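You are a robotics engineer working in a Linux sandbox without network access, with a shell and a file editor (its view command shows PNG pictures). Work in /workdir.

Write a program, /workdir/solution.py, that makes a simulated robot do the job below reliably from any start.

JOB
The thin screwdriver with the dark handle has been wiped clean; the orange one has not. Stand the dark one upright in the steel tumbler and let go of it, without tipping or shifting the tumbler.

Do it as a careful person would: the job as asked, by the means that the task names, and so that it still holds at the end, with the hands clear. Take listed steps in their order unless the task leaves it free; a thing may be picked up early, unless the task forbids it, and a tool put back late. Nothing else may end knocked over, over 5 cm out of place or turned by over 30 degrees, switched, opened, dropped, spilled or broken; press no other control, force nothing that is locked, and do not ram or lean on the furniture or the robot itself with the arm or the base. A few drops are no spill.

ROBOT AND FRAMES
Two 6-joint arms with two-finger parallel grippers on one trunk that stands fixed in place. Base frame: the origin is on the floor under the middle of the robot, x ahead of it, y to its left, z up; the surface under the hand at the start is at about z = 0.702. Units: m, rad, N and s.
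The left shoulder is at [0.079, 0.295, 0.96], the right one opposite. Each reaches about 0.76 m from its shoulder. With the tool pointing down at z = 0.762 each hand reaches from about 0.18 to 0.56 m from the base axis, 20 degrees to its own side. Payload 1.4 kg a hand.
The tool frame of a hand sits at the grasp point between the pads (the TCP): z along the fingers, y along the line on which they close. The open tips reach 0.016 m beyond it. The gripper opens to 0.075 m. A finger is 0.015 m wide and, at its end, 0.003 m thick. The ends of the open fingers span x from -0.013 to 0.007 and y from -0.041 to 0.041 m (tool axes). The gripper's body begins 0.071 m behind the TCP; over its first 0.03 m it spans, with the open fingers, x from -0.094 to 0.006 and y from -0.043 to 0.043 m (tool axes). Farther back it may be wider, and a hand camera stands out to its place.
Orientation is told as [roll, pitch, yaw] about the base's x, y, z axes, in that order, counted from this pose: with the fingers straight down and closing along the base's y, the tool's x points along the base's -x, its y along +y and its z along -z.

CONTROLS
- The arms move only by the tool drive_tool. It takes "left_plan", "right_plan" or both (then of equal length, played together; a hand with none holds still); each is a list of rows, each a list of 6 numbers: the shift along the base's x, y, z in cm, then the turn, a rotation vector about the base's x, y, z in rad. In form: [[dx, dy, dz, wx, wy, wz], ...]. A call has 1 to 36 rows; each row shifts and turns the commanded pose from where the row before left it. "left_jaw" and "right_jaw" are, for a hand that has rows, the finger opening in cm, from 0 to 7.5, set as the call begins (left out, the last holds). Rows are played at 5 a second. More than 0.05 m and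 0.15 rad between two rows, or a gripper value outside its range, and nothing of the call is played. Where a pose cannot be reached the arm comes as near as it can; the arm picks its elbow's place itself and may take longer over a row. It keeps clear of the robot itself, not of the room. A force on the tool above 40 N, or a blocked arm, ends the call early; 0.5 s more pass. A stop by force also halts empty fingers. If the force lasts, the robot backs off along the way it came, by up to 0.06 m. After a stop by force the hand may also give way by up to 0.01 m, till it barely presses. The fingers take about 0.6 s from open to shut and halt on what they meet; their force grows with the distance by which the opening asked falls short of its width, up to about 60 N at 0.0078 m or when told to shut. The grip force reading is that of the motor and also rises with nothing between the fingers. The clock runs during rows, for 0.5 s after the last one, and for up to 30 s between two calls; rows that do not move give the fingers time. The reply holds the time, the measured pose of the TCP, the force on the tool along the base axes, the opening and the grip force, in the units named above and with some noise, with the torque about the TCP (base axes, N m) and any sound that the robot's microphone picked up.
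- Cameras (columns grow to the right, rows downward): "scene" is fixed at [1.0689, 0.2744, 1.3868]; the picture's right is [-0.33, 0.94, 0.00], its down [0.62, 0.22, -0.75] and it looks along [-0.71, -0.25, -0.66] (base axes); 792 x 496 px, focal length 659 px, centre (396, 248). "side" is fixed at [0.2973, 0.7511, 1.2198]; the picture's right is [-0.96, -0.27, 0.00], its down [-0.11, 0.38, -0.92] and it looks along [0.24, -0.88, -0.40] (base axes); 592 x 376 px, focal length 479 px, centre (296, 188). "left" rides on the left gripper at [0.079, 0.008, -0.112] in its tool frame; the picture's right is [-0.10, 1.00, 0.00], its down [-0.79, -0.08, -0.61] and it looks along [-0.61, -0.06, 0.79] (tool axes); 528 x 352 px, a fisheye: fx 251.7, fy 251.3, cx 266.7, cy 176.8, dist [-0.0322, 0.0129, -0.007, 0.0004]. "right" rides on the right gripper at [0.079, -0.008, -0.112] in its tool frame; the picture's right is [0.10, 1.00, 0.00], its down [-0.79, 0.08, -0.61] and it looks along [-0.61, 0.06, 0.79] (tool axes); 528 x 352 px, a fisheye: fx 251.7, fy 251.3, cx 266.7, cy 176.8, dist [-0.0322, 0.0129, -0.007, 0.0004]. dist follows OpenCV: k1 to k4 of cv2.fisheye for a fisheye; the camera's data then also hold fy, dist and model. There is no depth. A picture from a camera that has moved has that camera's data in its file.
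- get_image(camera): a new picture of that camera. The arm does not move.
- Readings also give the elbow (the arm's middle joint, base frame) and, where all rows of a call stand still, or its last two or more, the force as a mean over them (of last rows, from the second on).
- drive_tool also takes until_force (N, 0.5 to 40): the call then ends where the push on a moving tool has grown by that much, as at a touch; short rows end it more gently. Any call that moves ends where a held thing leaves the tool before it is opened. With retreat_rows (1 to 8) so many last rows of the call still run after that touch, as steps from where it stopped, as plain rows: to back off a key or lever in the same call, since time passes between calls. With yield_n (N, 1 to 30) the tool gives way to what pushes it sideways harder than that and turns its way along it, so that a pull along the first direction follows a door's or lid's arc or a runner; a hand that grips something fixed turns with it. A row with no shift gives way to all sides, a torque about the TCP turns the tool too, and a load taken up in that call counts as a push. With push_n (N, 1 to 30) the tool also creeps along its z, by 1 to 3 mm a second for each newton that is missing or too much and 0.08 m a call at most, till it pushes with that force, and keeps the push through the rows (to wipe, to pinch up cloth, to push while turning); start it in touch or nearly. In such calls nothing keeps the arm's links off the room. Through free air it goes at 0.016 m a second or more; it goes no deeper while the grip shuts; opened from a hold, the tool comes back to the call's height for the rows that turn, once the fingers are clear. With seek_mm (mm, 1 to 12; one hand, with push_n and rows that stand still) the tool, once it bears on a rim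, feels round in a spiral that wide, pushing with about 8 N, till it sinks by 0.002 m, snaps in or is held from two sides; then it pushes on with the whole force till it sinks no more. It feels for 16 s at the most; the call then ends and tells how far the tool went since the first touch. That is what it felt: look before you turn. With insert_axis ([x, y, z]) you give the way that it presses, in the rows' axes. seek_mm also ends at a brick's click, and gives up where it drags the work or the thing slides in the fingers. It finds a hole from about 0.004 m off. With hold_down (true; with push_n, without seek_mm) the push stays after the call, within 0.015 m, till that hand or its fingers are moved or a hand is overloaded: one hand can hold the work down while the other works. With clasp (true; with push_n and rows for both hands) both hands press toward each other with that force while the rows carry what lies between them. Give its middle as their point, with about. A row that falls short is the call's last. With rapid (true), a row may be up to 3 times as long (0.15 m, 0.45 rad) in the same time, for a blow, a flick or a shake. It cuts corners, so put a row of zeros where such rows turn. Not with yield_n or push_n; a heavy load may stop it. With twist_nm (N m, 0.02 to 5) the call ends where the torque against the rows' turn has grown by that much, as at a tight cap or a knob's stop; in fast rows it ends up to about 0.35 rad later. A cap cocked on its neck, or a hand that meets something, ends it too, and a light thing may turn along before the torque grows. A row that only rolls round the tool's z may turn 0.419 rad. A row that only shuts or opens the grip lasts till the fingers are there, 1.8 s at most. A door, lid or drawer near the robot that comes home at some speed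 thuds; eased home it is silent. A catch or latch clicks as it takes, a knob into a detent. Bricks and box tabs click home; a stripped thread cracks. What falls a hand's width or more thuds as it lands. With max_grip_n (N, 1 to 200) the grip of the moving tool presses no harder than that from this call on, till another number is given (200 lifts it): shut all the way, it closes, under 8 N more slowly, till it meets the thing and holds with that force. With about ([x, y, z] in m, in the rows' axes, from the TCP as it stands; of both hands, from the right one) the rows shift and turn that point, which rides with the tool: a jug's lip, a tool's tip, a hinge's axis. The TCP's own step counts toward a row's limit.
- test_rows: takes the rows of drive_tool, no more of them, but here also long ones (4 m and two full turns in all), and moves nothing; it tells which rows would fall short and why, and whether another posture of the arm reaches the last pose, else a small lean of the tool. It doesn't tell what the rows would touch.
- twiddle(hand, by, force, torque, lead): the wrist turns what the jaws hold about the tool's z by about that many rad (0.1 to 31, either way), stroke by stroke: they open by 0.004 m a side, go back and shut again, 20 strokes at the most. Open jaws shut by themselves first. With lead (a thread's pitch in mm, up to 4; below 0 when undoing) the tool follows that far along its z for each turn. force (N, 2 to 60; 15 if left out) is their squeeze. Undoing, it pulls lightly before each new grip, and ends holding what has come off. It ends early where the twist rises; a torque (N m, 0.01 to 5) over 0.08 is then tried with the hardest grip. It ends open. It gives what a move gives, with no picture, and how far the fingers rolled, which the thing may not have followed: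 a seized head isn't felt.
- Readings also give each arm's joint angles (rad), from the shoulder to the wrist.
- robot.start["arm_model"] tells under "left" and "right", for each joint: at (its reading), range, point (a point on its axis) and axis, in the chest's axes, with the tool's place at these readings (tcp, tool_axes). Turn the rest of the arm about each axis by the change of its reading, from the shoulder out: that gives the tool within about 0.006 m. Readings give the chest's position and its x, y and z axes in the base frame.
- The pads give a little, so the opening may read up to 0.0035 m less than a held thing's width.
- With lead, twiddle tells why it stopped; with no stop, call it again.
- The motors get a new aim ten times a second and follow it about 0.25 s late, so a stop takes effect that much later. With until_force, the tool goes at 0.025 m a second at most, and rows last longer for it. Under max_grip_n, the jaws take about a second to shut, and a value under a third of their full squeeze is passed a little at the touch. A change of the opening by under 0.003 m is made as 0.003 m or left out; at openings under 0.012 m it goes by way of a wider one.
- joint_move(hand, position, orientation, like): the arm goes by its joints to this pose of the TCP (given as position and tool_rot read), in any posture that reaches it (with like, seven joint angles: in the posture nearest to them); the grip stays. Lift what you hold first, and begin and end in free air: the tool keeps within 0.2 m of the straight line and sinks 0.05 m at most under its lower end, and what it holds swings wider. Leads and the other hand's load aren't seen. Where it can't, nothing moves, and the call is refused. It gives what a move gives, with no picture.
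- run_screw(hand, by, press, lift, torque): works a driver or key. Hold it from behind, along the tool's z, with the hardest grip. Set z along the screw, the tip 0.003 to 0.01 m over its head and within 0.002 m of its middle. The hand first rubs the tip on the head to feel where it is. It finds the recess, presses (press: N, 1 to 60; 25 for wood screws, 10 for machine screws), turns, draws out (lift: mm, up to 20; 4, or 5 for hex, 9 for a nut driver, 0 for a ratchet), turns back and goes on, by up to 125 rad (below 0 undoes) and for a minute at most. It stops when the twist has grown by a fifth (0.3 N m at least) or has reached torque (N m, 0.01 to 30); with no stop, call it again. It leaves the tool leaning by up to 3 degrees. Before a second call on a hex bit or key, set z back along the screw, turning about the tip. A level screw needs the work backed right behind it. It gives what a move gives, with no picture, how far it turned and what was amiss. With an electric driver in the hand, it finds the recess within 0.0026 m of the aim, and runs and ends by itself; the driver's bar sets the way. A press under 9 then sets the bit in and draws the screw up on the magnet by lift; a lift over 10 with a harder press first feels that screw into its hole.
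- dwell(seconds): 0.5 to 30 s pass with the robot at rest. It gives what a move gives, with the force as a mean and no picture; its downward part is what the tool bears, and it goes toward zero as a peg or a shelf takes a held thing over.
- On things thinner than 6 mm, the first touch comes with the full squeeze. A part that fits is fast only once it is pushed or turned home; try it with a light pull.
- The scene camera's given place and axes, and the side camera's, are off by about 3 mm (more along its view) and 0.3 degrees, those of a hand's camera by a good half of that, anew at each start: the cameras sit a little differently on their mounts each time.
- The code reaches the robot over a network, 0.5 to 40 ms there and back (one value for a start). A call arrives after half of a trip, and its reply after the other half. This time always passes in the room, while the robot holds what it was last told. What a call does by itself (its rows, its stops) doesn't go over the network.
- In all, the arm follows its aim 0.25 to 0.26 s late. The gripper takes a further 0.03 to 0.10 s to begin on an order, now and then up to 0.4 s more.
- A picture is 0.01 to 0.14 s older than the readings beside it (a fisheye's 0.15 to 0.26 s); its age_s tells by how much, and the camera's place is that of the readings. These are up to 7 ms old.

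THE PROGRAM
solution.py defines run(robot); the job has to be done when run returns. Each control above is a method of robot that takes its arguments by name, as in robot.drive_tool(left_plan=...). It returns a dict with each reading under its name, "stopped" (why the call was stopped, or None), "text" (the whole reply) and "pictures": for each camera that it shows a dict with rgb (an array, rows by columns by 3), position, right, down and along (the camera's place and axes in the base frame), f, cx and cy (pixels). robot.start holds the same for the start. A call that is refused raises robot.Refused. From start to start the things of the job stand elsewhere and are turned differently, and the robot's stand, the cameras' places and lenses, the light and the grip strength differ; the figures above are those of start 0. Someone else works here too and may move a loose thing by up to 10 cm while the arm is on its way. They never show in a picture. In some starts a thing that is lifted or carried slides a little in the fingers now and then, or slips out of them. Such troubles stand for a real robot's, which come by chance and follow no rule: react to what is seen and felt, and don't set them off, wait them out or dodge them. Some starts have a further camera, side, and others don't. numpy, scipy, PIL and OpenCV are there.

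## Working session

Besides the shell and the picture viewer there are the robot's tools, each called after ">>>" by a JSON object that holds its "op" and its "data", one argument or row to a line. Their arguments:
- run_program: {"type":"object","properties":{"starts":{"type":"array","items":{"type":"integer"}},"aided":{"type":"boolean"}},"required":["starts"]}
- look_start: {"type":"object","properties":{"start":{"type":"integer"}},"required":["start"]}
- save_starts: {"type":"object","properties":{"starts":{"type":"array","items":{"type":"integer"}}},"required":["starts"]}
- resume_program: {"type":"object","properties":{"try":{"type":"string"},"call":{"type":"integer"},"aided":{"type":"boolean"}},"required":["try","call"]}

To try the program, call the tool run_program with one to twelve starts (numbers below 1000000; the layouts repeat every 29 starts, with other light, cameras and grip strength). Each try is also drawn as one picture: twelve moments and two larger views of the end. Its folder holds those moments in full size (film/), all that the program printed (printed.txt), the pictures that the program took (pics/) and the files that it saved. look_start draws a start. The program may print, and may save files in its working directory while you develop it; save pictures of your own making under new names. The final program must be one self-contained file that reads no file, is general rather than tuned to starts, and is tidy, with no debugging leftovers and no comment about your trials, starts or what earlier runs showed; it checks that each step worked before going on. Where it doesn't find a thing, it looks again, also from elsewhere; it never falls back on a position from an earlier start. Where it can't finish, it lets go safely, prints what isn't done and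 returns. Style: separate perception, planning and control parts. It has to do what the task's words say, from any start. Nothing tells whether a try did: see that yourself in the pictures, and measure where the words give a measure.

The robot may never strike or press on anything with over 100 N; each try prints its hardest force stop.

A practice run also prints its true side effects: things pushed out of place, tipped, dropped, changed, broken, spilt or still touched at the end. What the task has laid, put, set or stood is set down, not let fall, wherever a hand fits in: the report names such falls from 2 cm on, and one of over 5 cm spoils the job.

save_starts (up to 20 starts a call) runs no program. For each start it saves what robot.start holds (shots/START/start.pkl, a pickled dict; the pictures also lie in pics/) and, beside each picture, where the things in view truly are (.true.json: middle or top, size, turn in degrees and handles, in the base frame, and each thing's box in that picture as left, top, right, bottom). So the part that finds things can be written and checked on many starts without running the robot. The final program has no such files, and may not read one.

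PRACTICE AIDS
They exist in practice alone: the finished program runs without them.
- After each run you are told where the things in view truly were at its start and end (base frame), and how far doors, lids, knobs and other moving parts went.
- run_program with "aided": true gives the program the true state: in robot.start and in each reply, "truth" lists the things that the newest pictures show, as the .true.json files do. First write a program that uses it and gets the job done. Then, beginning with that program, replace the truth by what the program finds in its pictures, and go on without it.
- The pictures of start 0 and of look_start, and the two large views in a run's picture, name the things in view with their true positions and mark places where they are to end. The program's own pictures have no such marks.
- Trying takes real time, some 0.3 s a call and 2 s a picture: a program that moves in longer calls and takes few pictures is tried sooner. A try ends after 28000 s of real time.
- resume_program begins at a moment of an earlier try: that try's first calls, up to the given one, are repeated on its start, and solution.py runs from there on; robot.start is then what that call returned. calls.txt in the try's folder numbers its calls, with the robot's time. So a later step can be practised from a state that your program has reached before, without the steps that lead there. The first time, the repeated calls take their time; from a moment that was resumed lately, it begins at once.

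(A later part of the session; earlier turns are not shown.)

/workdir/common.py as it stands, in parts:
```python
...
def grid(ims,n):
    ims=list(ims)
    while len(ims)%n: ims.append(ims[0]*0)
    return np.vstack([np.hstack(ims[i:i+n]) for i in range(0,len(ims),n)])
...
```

View /workdir/view/ends.png

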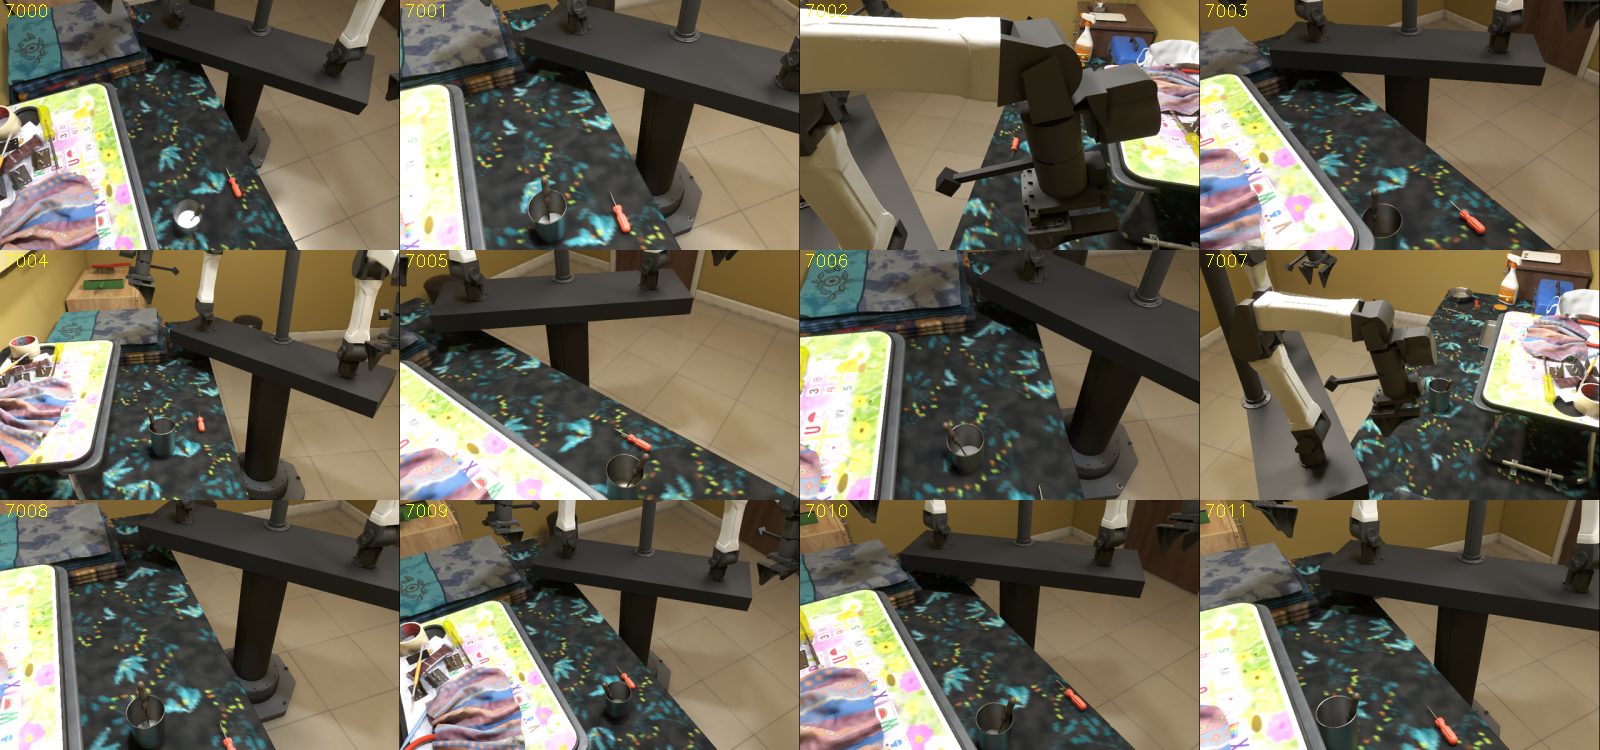

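>>> {"op": "run_program", "data": {
  "starts": [7012,7013,7014,7015,7016,7017,7018,7019,7020,7021,7022,7023]
}}

```text
start 7012: the program ran to its end; ended at 193 s after 128 calls; force stops 0; side effects: none; picture: runs/035_start7012/film.png
truly, at the start (base frame, m): thin screwdriver middle [0.669, -0.095, 0.709], turned 49.0 degrees; steel tumbler middle [0.75, 0.082, 0.752], turned -172.0 degrees
truly, at the end (base frame, m): thin screwdriver middle [0.735, 0.06, 0.78], turned 56.0 degrees; steel tumbler middle [0.75, 0.082, 0.752], turned -172.0 degrees; folded quilt middle [0.301, -0.723, 0.797], its own corners [[-0.014, -0.69, 0.789], [-0.013, -0.692, 0.805], [0.332, -1.038, 0.801], [0.331, -1.039, 0.789]], 50% lying open; folded bedspread middle [0.299, -0.721, 0.769], turned -135.0 degrees; folded blanket middle [0.296, -0.706, 0.728], turned -135.0 degrees
Done: the dark screwdriver stands in the tumbler.

start 7013: the program ran to its end; ended at 131 s after 80 calls; force stops 0; side effects: none; picture: runs/035_start7013/film.png
truly, at the start (base frame, m): thin screwdriver middle [0.3, -0.224, 0.709], turned 176.0 degrees; steel tumbler middle [0.671, -0.176, 0.752], turned -129.0 degrees; short screwdriver middle [0.508, -0.044, 0.711], turned -135.0 degrees
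truly, at the end (base frame, m): thin screwdriver middle [0.659, -0.153, 0.78], turned -81.0 degrees; steel tumbler middle [0.671, -0.176, 0.752], turned -129.0 degrees; folded quilt middle [0.265, -0.829, 0.797], its own corners [[-0.05, -0.796, 0.789], [-0.048, -0.798, 0.805], [0.296, -1.145, 0.801], [0.296, -1.145, 0.789]], 50% lying open
Done: the dark screwdriver stands in the tumbler.

start 7014: the program ran to its end; ended at 131 s after 77 calls; force stops 0; side effects: none; picture: runs/035_start7014/film.png
truly, at the start (base frame, m): thin screwdriver middle [0.476, 0.026, 0.709], turned 54.0 degrees; steel tumbler middle [0.701, 0.004, 0.752], turned 92.0 degrees; short screwdriver middle [0.573, 0.163, 0.711], turned -135.0 degrees; large screwdriver middle [0.676, -0.372, 0.955], turned 51.0 degrees
truly, at the end (base frame, m): thin screwdriver middle [0.689, -0.017, 0.779], turned 53.0 degrees; steel tumbler middle [0.701, 0.004, 0.752], turned 92.0 degrees; folded quilt middle [0.195, -0.759, 0.797], its own corners [[-0.12, -0.725, 0.789], [-0.119, -0.727, 0.805], [0.226, -1.074, 0.801], [0.225, -1.074, 0.789]], 50% lying open; large screwdriver middle [0.676, -0.372, 0.955], turned 51.0 degrees; folded bedspread middle [0.193, -0.756, 0.769], turned -135.0 degrees; folded blanket middle [0.19, -0.742, 0.728], turned -135.0 degrees; tape roll middle [0.698, -0.513, 0.966], turned -135.0 degrees
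Done: the dark screwdriver stands in the tumbler.

start 7015: the program ran to its end; ended at 200 s after 136 calls; force stops 0; side effects: none; picture: runs/035_start7015/film.png
truly, at the start (base frame, m): thin screwdriver middle [0.526, -0.03, 0.709], turned -20.0 degrees; steel tumbler middle [0.711, 0.114, 0.752], turned 68.0 degrees
truly, at the end (base frame, m): thin screwdriver middle [0.706, 0.091, 0.778], turned 56.0 degrees; steel tumbler middle [0.711, 0.114, 0.752], turned 68.0 degrees; folded quilt middle [0.266, -0.759, 0.797], its own corners [[-0.049, -0.725, 0.789], [-0.048, -0.727, 0.805], [0.296, -1.074, 0.801], [0.296, -1.074, 0.789]], 50% lying open; folded bedspread middle [0.264, -0.756, 0.769], turned -135.0 degrees; folded blanket middle [0.261, -0.742, 0.728], turned -135.0 degrees
Done: the dark screwdriver stands in the tumbler.

start 7016: the program ran to its end; ended at 130 s after 76 calls; force stops 0; side effects: none; picture: runs/035_start7016/film.png
truly, at the start (base frame, m): thin screwdriver middle [0.43, -0.037, 0.709], turned -58.0 degrees; steel tumbler middle [0.576, 0.047, 0.752], turned 128.0 degrees; short screwdriver middle [0.504, 0.094, 0.711], turned -135.0 degrees
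truly, at the end (base frame, m): thin screwdriver middle [0.584, 0.026, 0.778], turned 103.0 degrees; steel tumbler middle [0.576, 0.047, 0.752], turned 128.0 degrees; large screwdriver middle [0.676, -0.372, 0.955], turned 51.0 degrees; folded quilt middle [0.195, -0.759, 0.797], its own corners [[-0.12, -0.725, 0.789], [-0.119, -0.727, 0.805], [0.226, -1.074, 0.801], [0.225, -1.074, 0.789]], 50% lying open; folded bedspread middle [0.193, -0.756, 0.769], turned -135.0 degrees; folded blanket middle [0.19, -0.742, 0.728], turned -135.0 degrees; tape roll middle [0.698, -0.513, 0.966], turned -135.0 degrees
Done: the dark screwdriver stands in the tumbler.

start 7017: the program ran to its end; ended at 183 s after 121 calls; force stops 0; side effects: none; picture: runs/035_start7017/film.png
truly, at the start (base frame, m): thin screwdriver middle [0.278, -0.268, 0.709], turned 65.0 degrees; steel tumbler middle [0.46, -0.196, 0.752], turned -64.0 degrees; large screwdriver middle [0.676, -0.372, 0.955], turned 51.0 degrees; studded bracket middle [0.726, -0.358, 0.956], turned -132.0 degrees; tape roll middle [0.698, -0.513, 0.966], turned -135.0 degrees; leaflet middle [0.726, -0.456, 0.942], its own corners [[0.801, -0.441, 0.942], [0.664, -0.412, 0.942], [0.651, -0.471, 0.942], [0.788, -0.5, 0.942]], 100% lying open; short screwdriver middle [0.421, 0.011, 0.711], turned -135.0 degrees; screw packet middle [0.744, -0.419, 0.947]; studded bracket middle [0.736, -0.466, 0.956], turned -41.0 degrees
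truly, at the end (base frame, m): thin screwdriver middle [0.447, -0.174, 0.78], turned -59.0 degrees; steel tumbler middle [0.46, -0.196, 0.752], turned -64.0 degrees; large screwdriver middle [0.676, -0.372, 0.955], turned 51.0 degrees; folded quilt middle [0.195, -0.759, 0.797], its own corners [[-0.12, -0.725, 0.789], [-0.119, -0.727, 0.805], [0.225, -1.074, 0.801], [0.225, -1.074, 0.789]], 50% lying open; folded bedspread middle [0.193, -0.756, 0.769], turned -135.0 degrees; folded blanket middle [0.19, -0.742, 0.728], turned -135.0 degrees; tape roll middle [0.698, -0.513, 0.966], turned -135.0 degrees
Done: the dark screwdriver stands in the tumbler.

start 7018: the program ran to its end; ended at 137 s after 82 calls; force stops 0; side effects: none; picture: runs/035_start7018/film.png
truly, at the start (base frame, m): thin screwdriver middle [0.535, 0.166, 0.709], turned 41.0 degrees; steel tumbler middle [0.74, 0.034, 0.752], turned 122.0 degrees
truly, at the end (base frame, m): thin screwdriver middle [0.728, 0.014, 0.778], turned 53.0 degrees; steel tumbler middle [0.74, 0.034, 0.752], turned 122.0 degrees; folded quilt middle [0.266, -0.759, 0.797], its own corners [[-0.049, -0.725, 0.789], [-0.048, -0.727, 0.805], [0.296, -1.074, 0.801], [0.296, -1.074, 0.789]], 50% lying open; folded bedspread middle [0.264, -0.756, 0.769], turned -135.0 degrees; folded blanket middle [0.261, -0.742, 0.728], turned -135.0 degrees; large screwdriver middle [0.747, -0.372, 0.955], turned 51.0 degrees
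Done: the dark screwdriver stands in the tumbler.

start 7019: the program ran to its end; ended at 190 s after 129 calls; force stops 0; side effects: none; picture: runs/035_start7019/film.png
truly, at the start (base frame, m): thin screwdriver middle [0.566, -0.183, 0.709], turned -160.0 degrees; steel tumbler middle [0.658, -0.003, 0.752], turned 24.0 degrees; short screwdriver middle [0.53, 0.05, 0.711], turned -135.0 degrees; large screwdriver middle [0.747, -0.372, 0.955], turned 51.0 degrees
truly, at the end (base frame, m): thin screwdriver middle [0.667, -0.026, 0.78], turned 104.0 degrees; steel tumbler middle [0.658, -0.003, 0.752], turned 24.0 degrees; folded quilt middle [0.266, -0.759, 0.797], its own corners [[-0.049, -0.725, 0.789], [-0.048, -0.727, 0.805], [0.296, -1.074, 0.801], [0.296, -1.074, 0.789]], 50% lying open; folded bedspread middle [0.264, -0.756, 0.769], turned -135.0 degrees; folded blanket middle [0.261, -0.742, 0.728], turned -135.0 degrees; large screwdriver middle [0.747, -0.372, 0.955], turned 51.0 degrees
Done: the dark screwdriver stands in the tumbler.

start 7020: the program ran to its end; ended at 126 s after 73 calls; force stops 0; side effects: none; picture: runs/035_start7020/film.png
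truly, at the start (base frame, m): thin screwdriver middle [0.322, -0.133, 0.709], turned 99.0 degrees; steel tumbler middle [0.64, -0.023, 0.752], turned 166.0 degrees; short screwdriver middle [0.463, -0.018, 0.711], turned -135.0 degrees; large screwdriver middle [0.747, -0.372, 0.955], turned 51.0 degrees
truly, at the end (base frame, m): thin screwdriver middle [0.643, -0.046, 0.778], turned 100.0 degrees; steel tumbler middle [0.64, -0.023, 0.752], turned 166.0 degrees; folded quilt middle [0.265, -0.759, 0.797], its own corners [[-0.05, -0.725, 0.789], [-0.048, -0.727, 0.805], [0.296, -1.074, 0.801], [0.296, -1.074, 0.789]], 50% lying open; folded bedspread middle [0.264, -0.756, 0.769], turned -135.0 degrees; folded blanket middle [0.261, -0.742, 0.728], turned -135.0 degrees; large screwdriver middle [0.747, -0.372, 0.955], turned 51.0 degrees
Done: the dark screwdriver stands in the tumbler.

start 7021: the program ran to its end; ended at 168 s after 87 calls; force stops 0; side effects: none; picture: runs/035_start7021/film.png
truly, at the start (base frame, m): thin screwdriver middle [0.545, -0.042, 0.709], turned -27.0 degrees; steel tumbler middle [0.662, -0.014, 0.752], turned 162.0 degrees; short screwdriver middle [0.61, 0.059, 0.711], turned -135.0 degrees
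truly, at the end (base frame, m): thin screwdriver middle [0.669, -0.039, 0.78], turned 95.0 degrees; steel tumbler middle [0.662, -0.014, 0.752], turned 162.0 degrees; folded quilt middle [0.336, -0.759, 0.797], its own corners [[0.021, -0.725, 0.789], [0.023, -0.727, 0.805], [0.367, -1.074, 0.801], [0.367, -1.074, 0.789]], 50% lying open; folded bedspread middle [0.335, -0.756, 0.769], turned -135.0 degrees; folded blanket middle [0.332, -0.742, 0.728], turned -135.0 degrees
Done: the dark screwdriver stands in the tumbler.

start 7022: the program ran to its end; ended at 197 s after 130 calls; force stops 0; side effects: none; picture: runs/035_start7022/film.png
truly, at the start (base frame, m): thin screwdriver middle [0.599, -0.203, 0.709], turned -32.0 degrees; steel tumbler middle [0.732, 0.036, 0.752], turned -44.0 degrees; folded quilt middle [0.23, -0.794, 0.797], its own corners [[-0.085, -0.76, 0.789], [-0.083, -0.763, 0.805], [0.261, -1.109, 0.801], [0.261, -1.109, 0.789]], 50% lying open; folded bedspread middle [0.229, -0.792, 0.769], turned -135.0 degrees; folded blanket middle [0.226, -0.777, 0.728], turned -135.0 degrees; large screwdriver middle [0.711, -0.407, 0.955], turned 51.0 degrees
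truly, at the end (base frame, m): thin screwdriver middle [0.733, 0.013, 0.778], turned 101.0 degrees; steel tumbler middle [0.732, 0.036, 0.752], turned -44.0 degrees; folded quilt middle [0.23, -0.794, 0.797], its own corners [[-0.085, -0.76, 0.789], [-0.083, -0.763, 0.805], [0.261, -1.109, 0.801], [0.261, -1.109, 0.789]], 50% lying open; large screwdriver middle [0.711, -0.407, 0.955], turned 51.0 degrees; folded bedspread middle [0.229, -0.792, 0.769], turned -135.0 degrees
Done: the dark screwdriver stands in the tumbler.

start 7023: the program ran to its end; ended at 182 s after 126 calls; force stops 0; side effects: none; picture: runs/035_start7023/film.png
truly, at the start (base frame, m): thin screwdriver middle [0.338, -0.178, 0.709], turned 133.0 degrees; steel tumbler middle [0.561, -0.081, 0.752], turned 48.0 degrees; large screwdriver middle [0.711, -0.336, 0.955], turned 51.0 degrees; short screwdriver middle [0.495, 0.085, 0.711], turned -135.0 degrees; tape roll middle [0.733, -0.478, 0.966], turned -135.0 degrees; studded bracket middle [0.761, -0.323, 0.956], turned -132.0 degrees; leaflet middle [0.762, -0.421, 0.942], its own corners [[0.836, -0.406, 0.942], [0.699, -0.377, 0.942], [0.687, -0.436, 0.942], [0.824, -0.465, 0.942]], 100% lying open; screw packet middle [0.779, -0.383, 0.947]
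truly, at the end (base frame, m): thin screwdriver middle [0.549, -0.059, 0.779], turned -67.0 degrees; steel tumbler middle [0.561, -0.081, 0.752], turned 48.0 degrees; folded quilt middle [0.23, -0.723, 0.797], its own corners [[-0.085, -0.69, 0.789], [-0.084, -0.692, 0.805], [0.261, -1.038, 0.801], [0.261, -1.039, 0.789]], 50% lying open; folded bedspread middle [0.229, -0.721, 0.769], turned -135.0 degrees; folded blanket middle [0.226, -0.706, 0.728], turned -135.0 degrees; large screwdriver middle [0.711, -0.336, 0.955], turned 51.0 degrees
Done: the dark screwdriver stands in the tumbler.
```

```bash
cd /workdir; cmp solution.py final_v2.py && echo same
```

```text
same
```

>>> {"op": "run_program", "data": {
  "starts": [7024,7025,7026,7027,7028]
}}

```text
start 7024: the program ran to its end; ended at 199 s after 132 calls; force stops 0; side effects: none; picture: runs/036_start7024/film.png
truly, at the start (base frame, m): thin screwdriver middle [0.509, -0.088, 0.709], turned 95.0 degrees; steel tumbler middle [0.619, 0.103, 0.752], turned -143.0 degrees; folded quilt middle [0.23, -0.723, 0.797], its own corners [[-0.085, -0.69, 0.789], [-0.084, -0.692, 0.805], [0.261, -1.038, 0.801], [0.261, -1.039, 0.789]], 50% lying open; folded bedspread middle [0.229, -0.721, 0.769], turned -135.0 degrees; folded blanket middle [0.226, -0.706, 0.728], turned -135.0 degrees; short screwdriver middle [0.484, 0.074, 0.711], turned -135.0 degrees; large screwdriver middle [0.711, -0.336, 0.955], turned 51.0 degrees
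truly, at the end (base frame, m): thin screwdriver middle [0.625, 0.08, 0.778], turned 110.0 degrees; steel tumbler middle [0.619, 0.103, 0.752], turned -143.0 degrees; folded quilt middle [0.23, -0.723, 0.797], its own corners [[-0.085, -0.69, 0.789], [-0.084, -0.692, 0.805], [0.261, -1.038, 0.801], [0.261, -1.039, 0.789]], 50% lying open; folded bedspread middle [0.229, -0.721, 0.769], turned -135.0 degrees; folded blanket middle [0.226, -0.706, 0.728], turned -135.0 degrees; large screwdriver middle [0.711, -0.336, 0.955], turned 51.0 degrees
Done: the dark screwdriver stands in the tumbler.

start 7025: the program ran to its end; ended at 192 s after 132 calls; force stops 0; side effects: none; picture: runs/036_start7025/film.png
truly, at the start (base frame, m): thin screwdriver middle [0.447, -0.29, 0.709], turned 36.0 degrees; steel tumbler middle [0.664, -0.012, 0.752], turned 15.0 degrees; short screwdriver middle [0.519, -0.032, 0.711], turned -135.0 degrees
truly, at the end (base frame, m): thin screwdriver middle [0.672, -0.034, 0.778], turned 88.0 degrees; steel tumbler middle [0.664, -0.012, 0.752], turned 15.0 degrees; folded quilt middle [0.301, -0.794, 0.797], its own corners [[-0.014, -0.76, 0.789], [-0.013, -0.763, 0.805], [0.332, -1.109, 0.801], [0.331, -1.109, 0.789]], 50% lying open
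Done: the dark screwdriver stands in the tumbler.

start 7026: the program ran to its end; ended at 130 s after 78 calls; force stops 0; side effects: none; picture: runs/036_start7026/film.png
truly, at the start (base frame, m): thin screwdriver middle [0.475, 0.081, 0.709], turned -114.0 degrees; steel tumbler middle [0.8, 0.12, 0.752], turned -58.0 degrees; short screwdriver middle [0.638, 0.229, 0.711], turned -135.0 degrees
truly, at the end (base frame, m): thin screwdriver middle [0.786, 0.102, 0.778], turned 41.0 degrees; steel tumbler middle [0.8, 0.12, 0.752], turned -58.0 degrees; folded quilt middle [0.266, -0.688, 0.797], its own corners [[-0.049, -0.654, 0.789], [-0.048, -0.657, 0.805], [0.296, -1.003, 0.801], [0.296, -1.003, 0.789]], 50% lying open; folded bedspread middle [0.264, -0.686, 0.769], turned -135.0 degrees; folded blanket middle [0.261, -0.671, 0.728], turned -135.0 degrees
Done: the dark screwdriver stands in the tumbler.

start 7027: the program ran to its end; ended at 187 s after 124 calls; force stops 0; side effects: none; picture: runs/036_start7027/film.png
truly, at the start (base frame, m): thin screwdriver middle [0.415, -0.297, 0.709], turned 83.0 degrees; steel tumbler middle [0.602, -0.02, 0.752], turned -145.0 degrees; short screwdriver middle [0.473, -0.008, 0.711], turned -135.0 degrees; large screwdriver middle [0.711, -0.407, 0.955], turned 51.0 degrees
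truly, at the end (base frame, m): thin screwdriver middle [0.616, -0.041, 0.778], turned 75.0 degrees; steel tumbler middle [0.602, -0.02, 0.752], turned -145.0 degrees; folded quilt middle [0.23, -0.794, 0.797], its own corners [[-0.085, -0.76, 0.789], [-0.084, -0.763, 0.805], [0.261, -1.109, 0.801], [0.261, -1.109, 0.789]], 50% lying open
Done: the dark screwdriver stands in the tumbler.

start 7028: the program ran to its end; ended at 212 s after 133 calls; force stops 0; side effects: none; picture: runs/036_start7028/film.png
truly, at the start (base frame, m): thin screwdriver middle [0.599, -0.051, 0.709], turned -25.0 degrees; steel tumbler middle [0.712, 0.053, 0.752], turned 141.0 degrees
truly, at the end (base frame, m): thin screwdriver middle [0.702, 0.031, 0.778], turned 43.0 degrees; steel tumbler middle [0.712, 0.053, 0.752], turned 141.0 degrees
Setback: the chosen grip no longer suits the way things lie.
Done: the dark screwdriver stands in the tumbler.
```

```bash
cd /workdir; cmp solution.py final_v2.py && echo same; python - <<'EOF'
import cv2,glob,numpy as np
from common import grid
ims=[]
for d in sorted(glob.glob('runs/035_*')+glob.glob('runs/036_*')):
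    f=[p for p in sorted(glob.glob(d+'/pics/*.png')) if p.endswith(('left.png','right.png'))][-1]
    im=cv2.resize(cv2.imread(f)[:200,100:430],(264,160),interpolation=cv2.INTER_AREA)
    cv2.putText(im,d[-4:],(4,16),0,0.55,(0,255,255),1); ims.append(im)
cv2.imwrite('view/ends.png',grid(ims,6))
EOF
```

```text
same
```

View /workdir/view/ends.png

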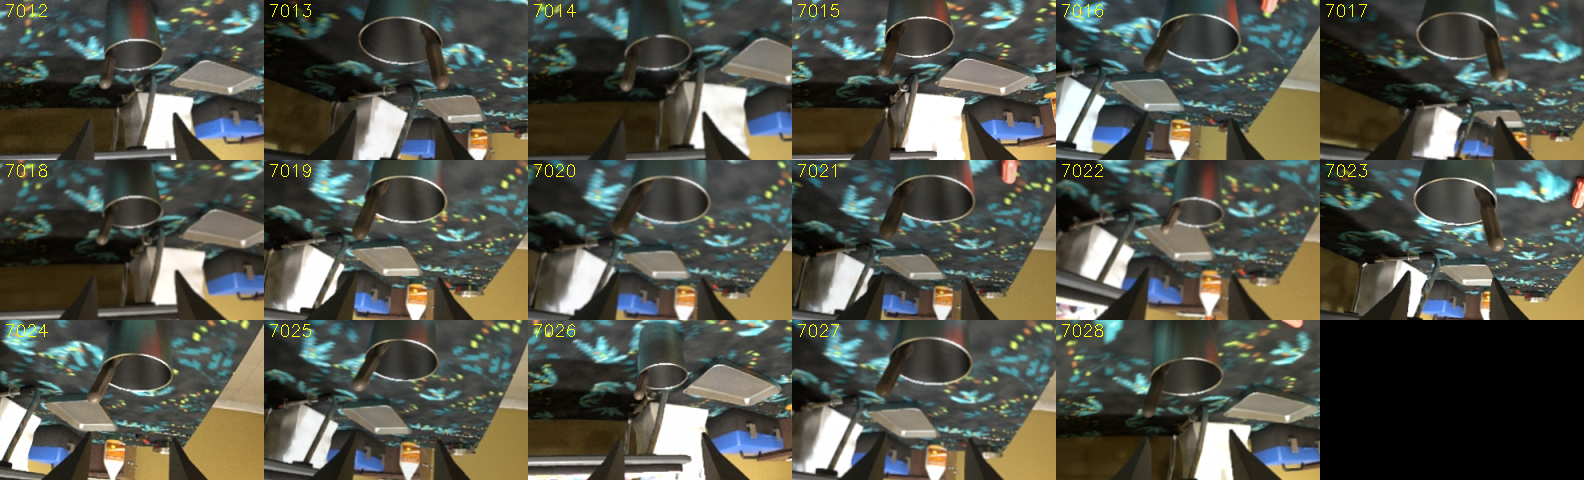

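View /workdir/runs/036_start7028/film.png

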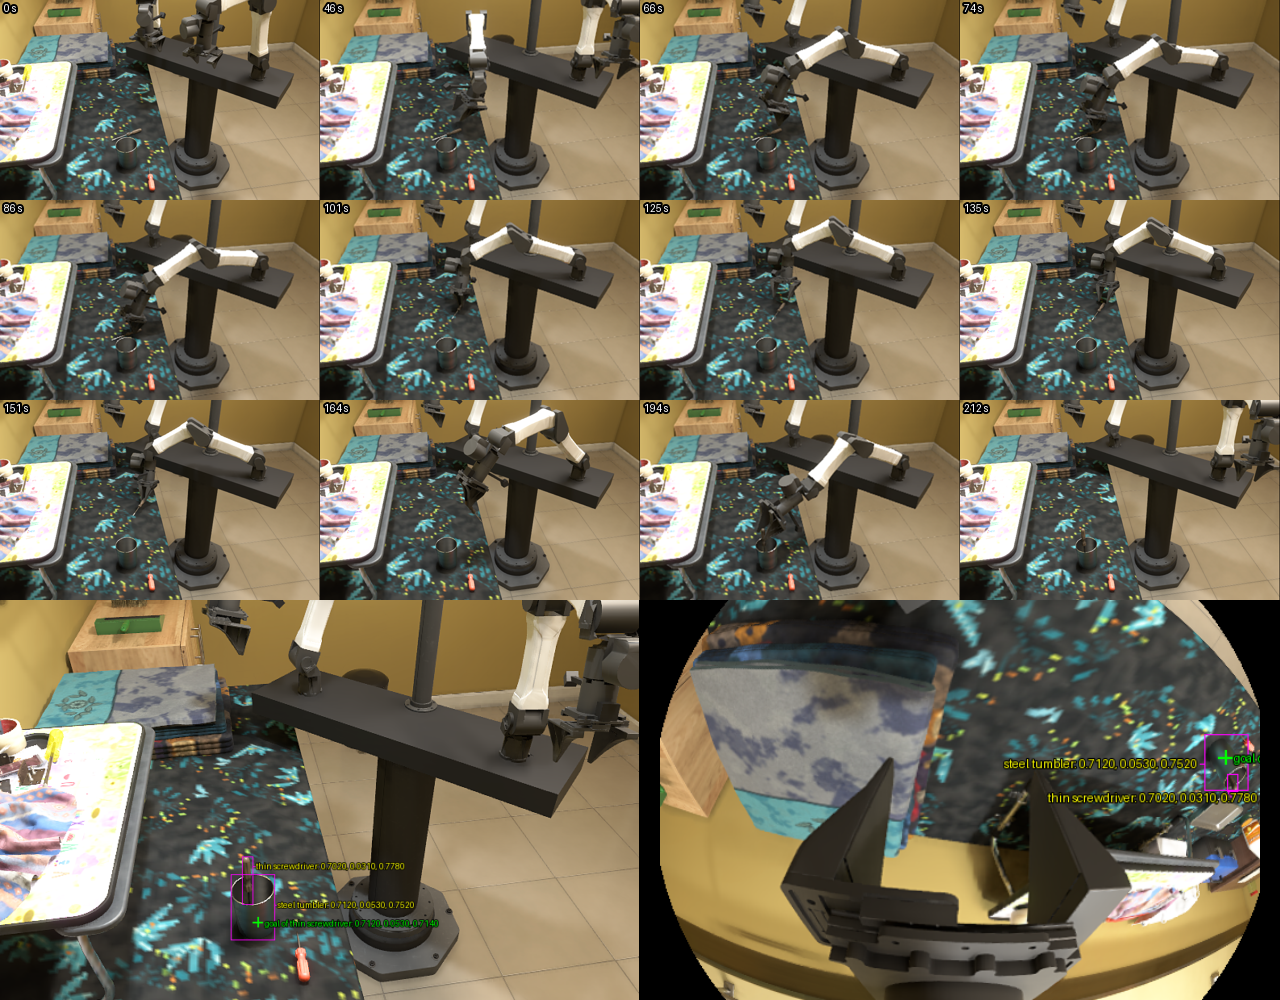

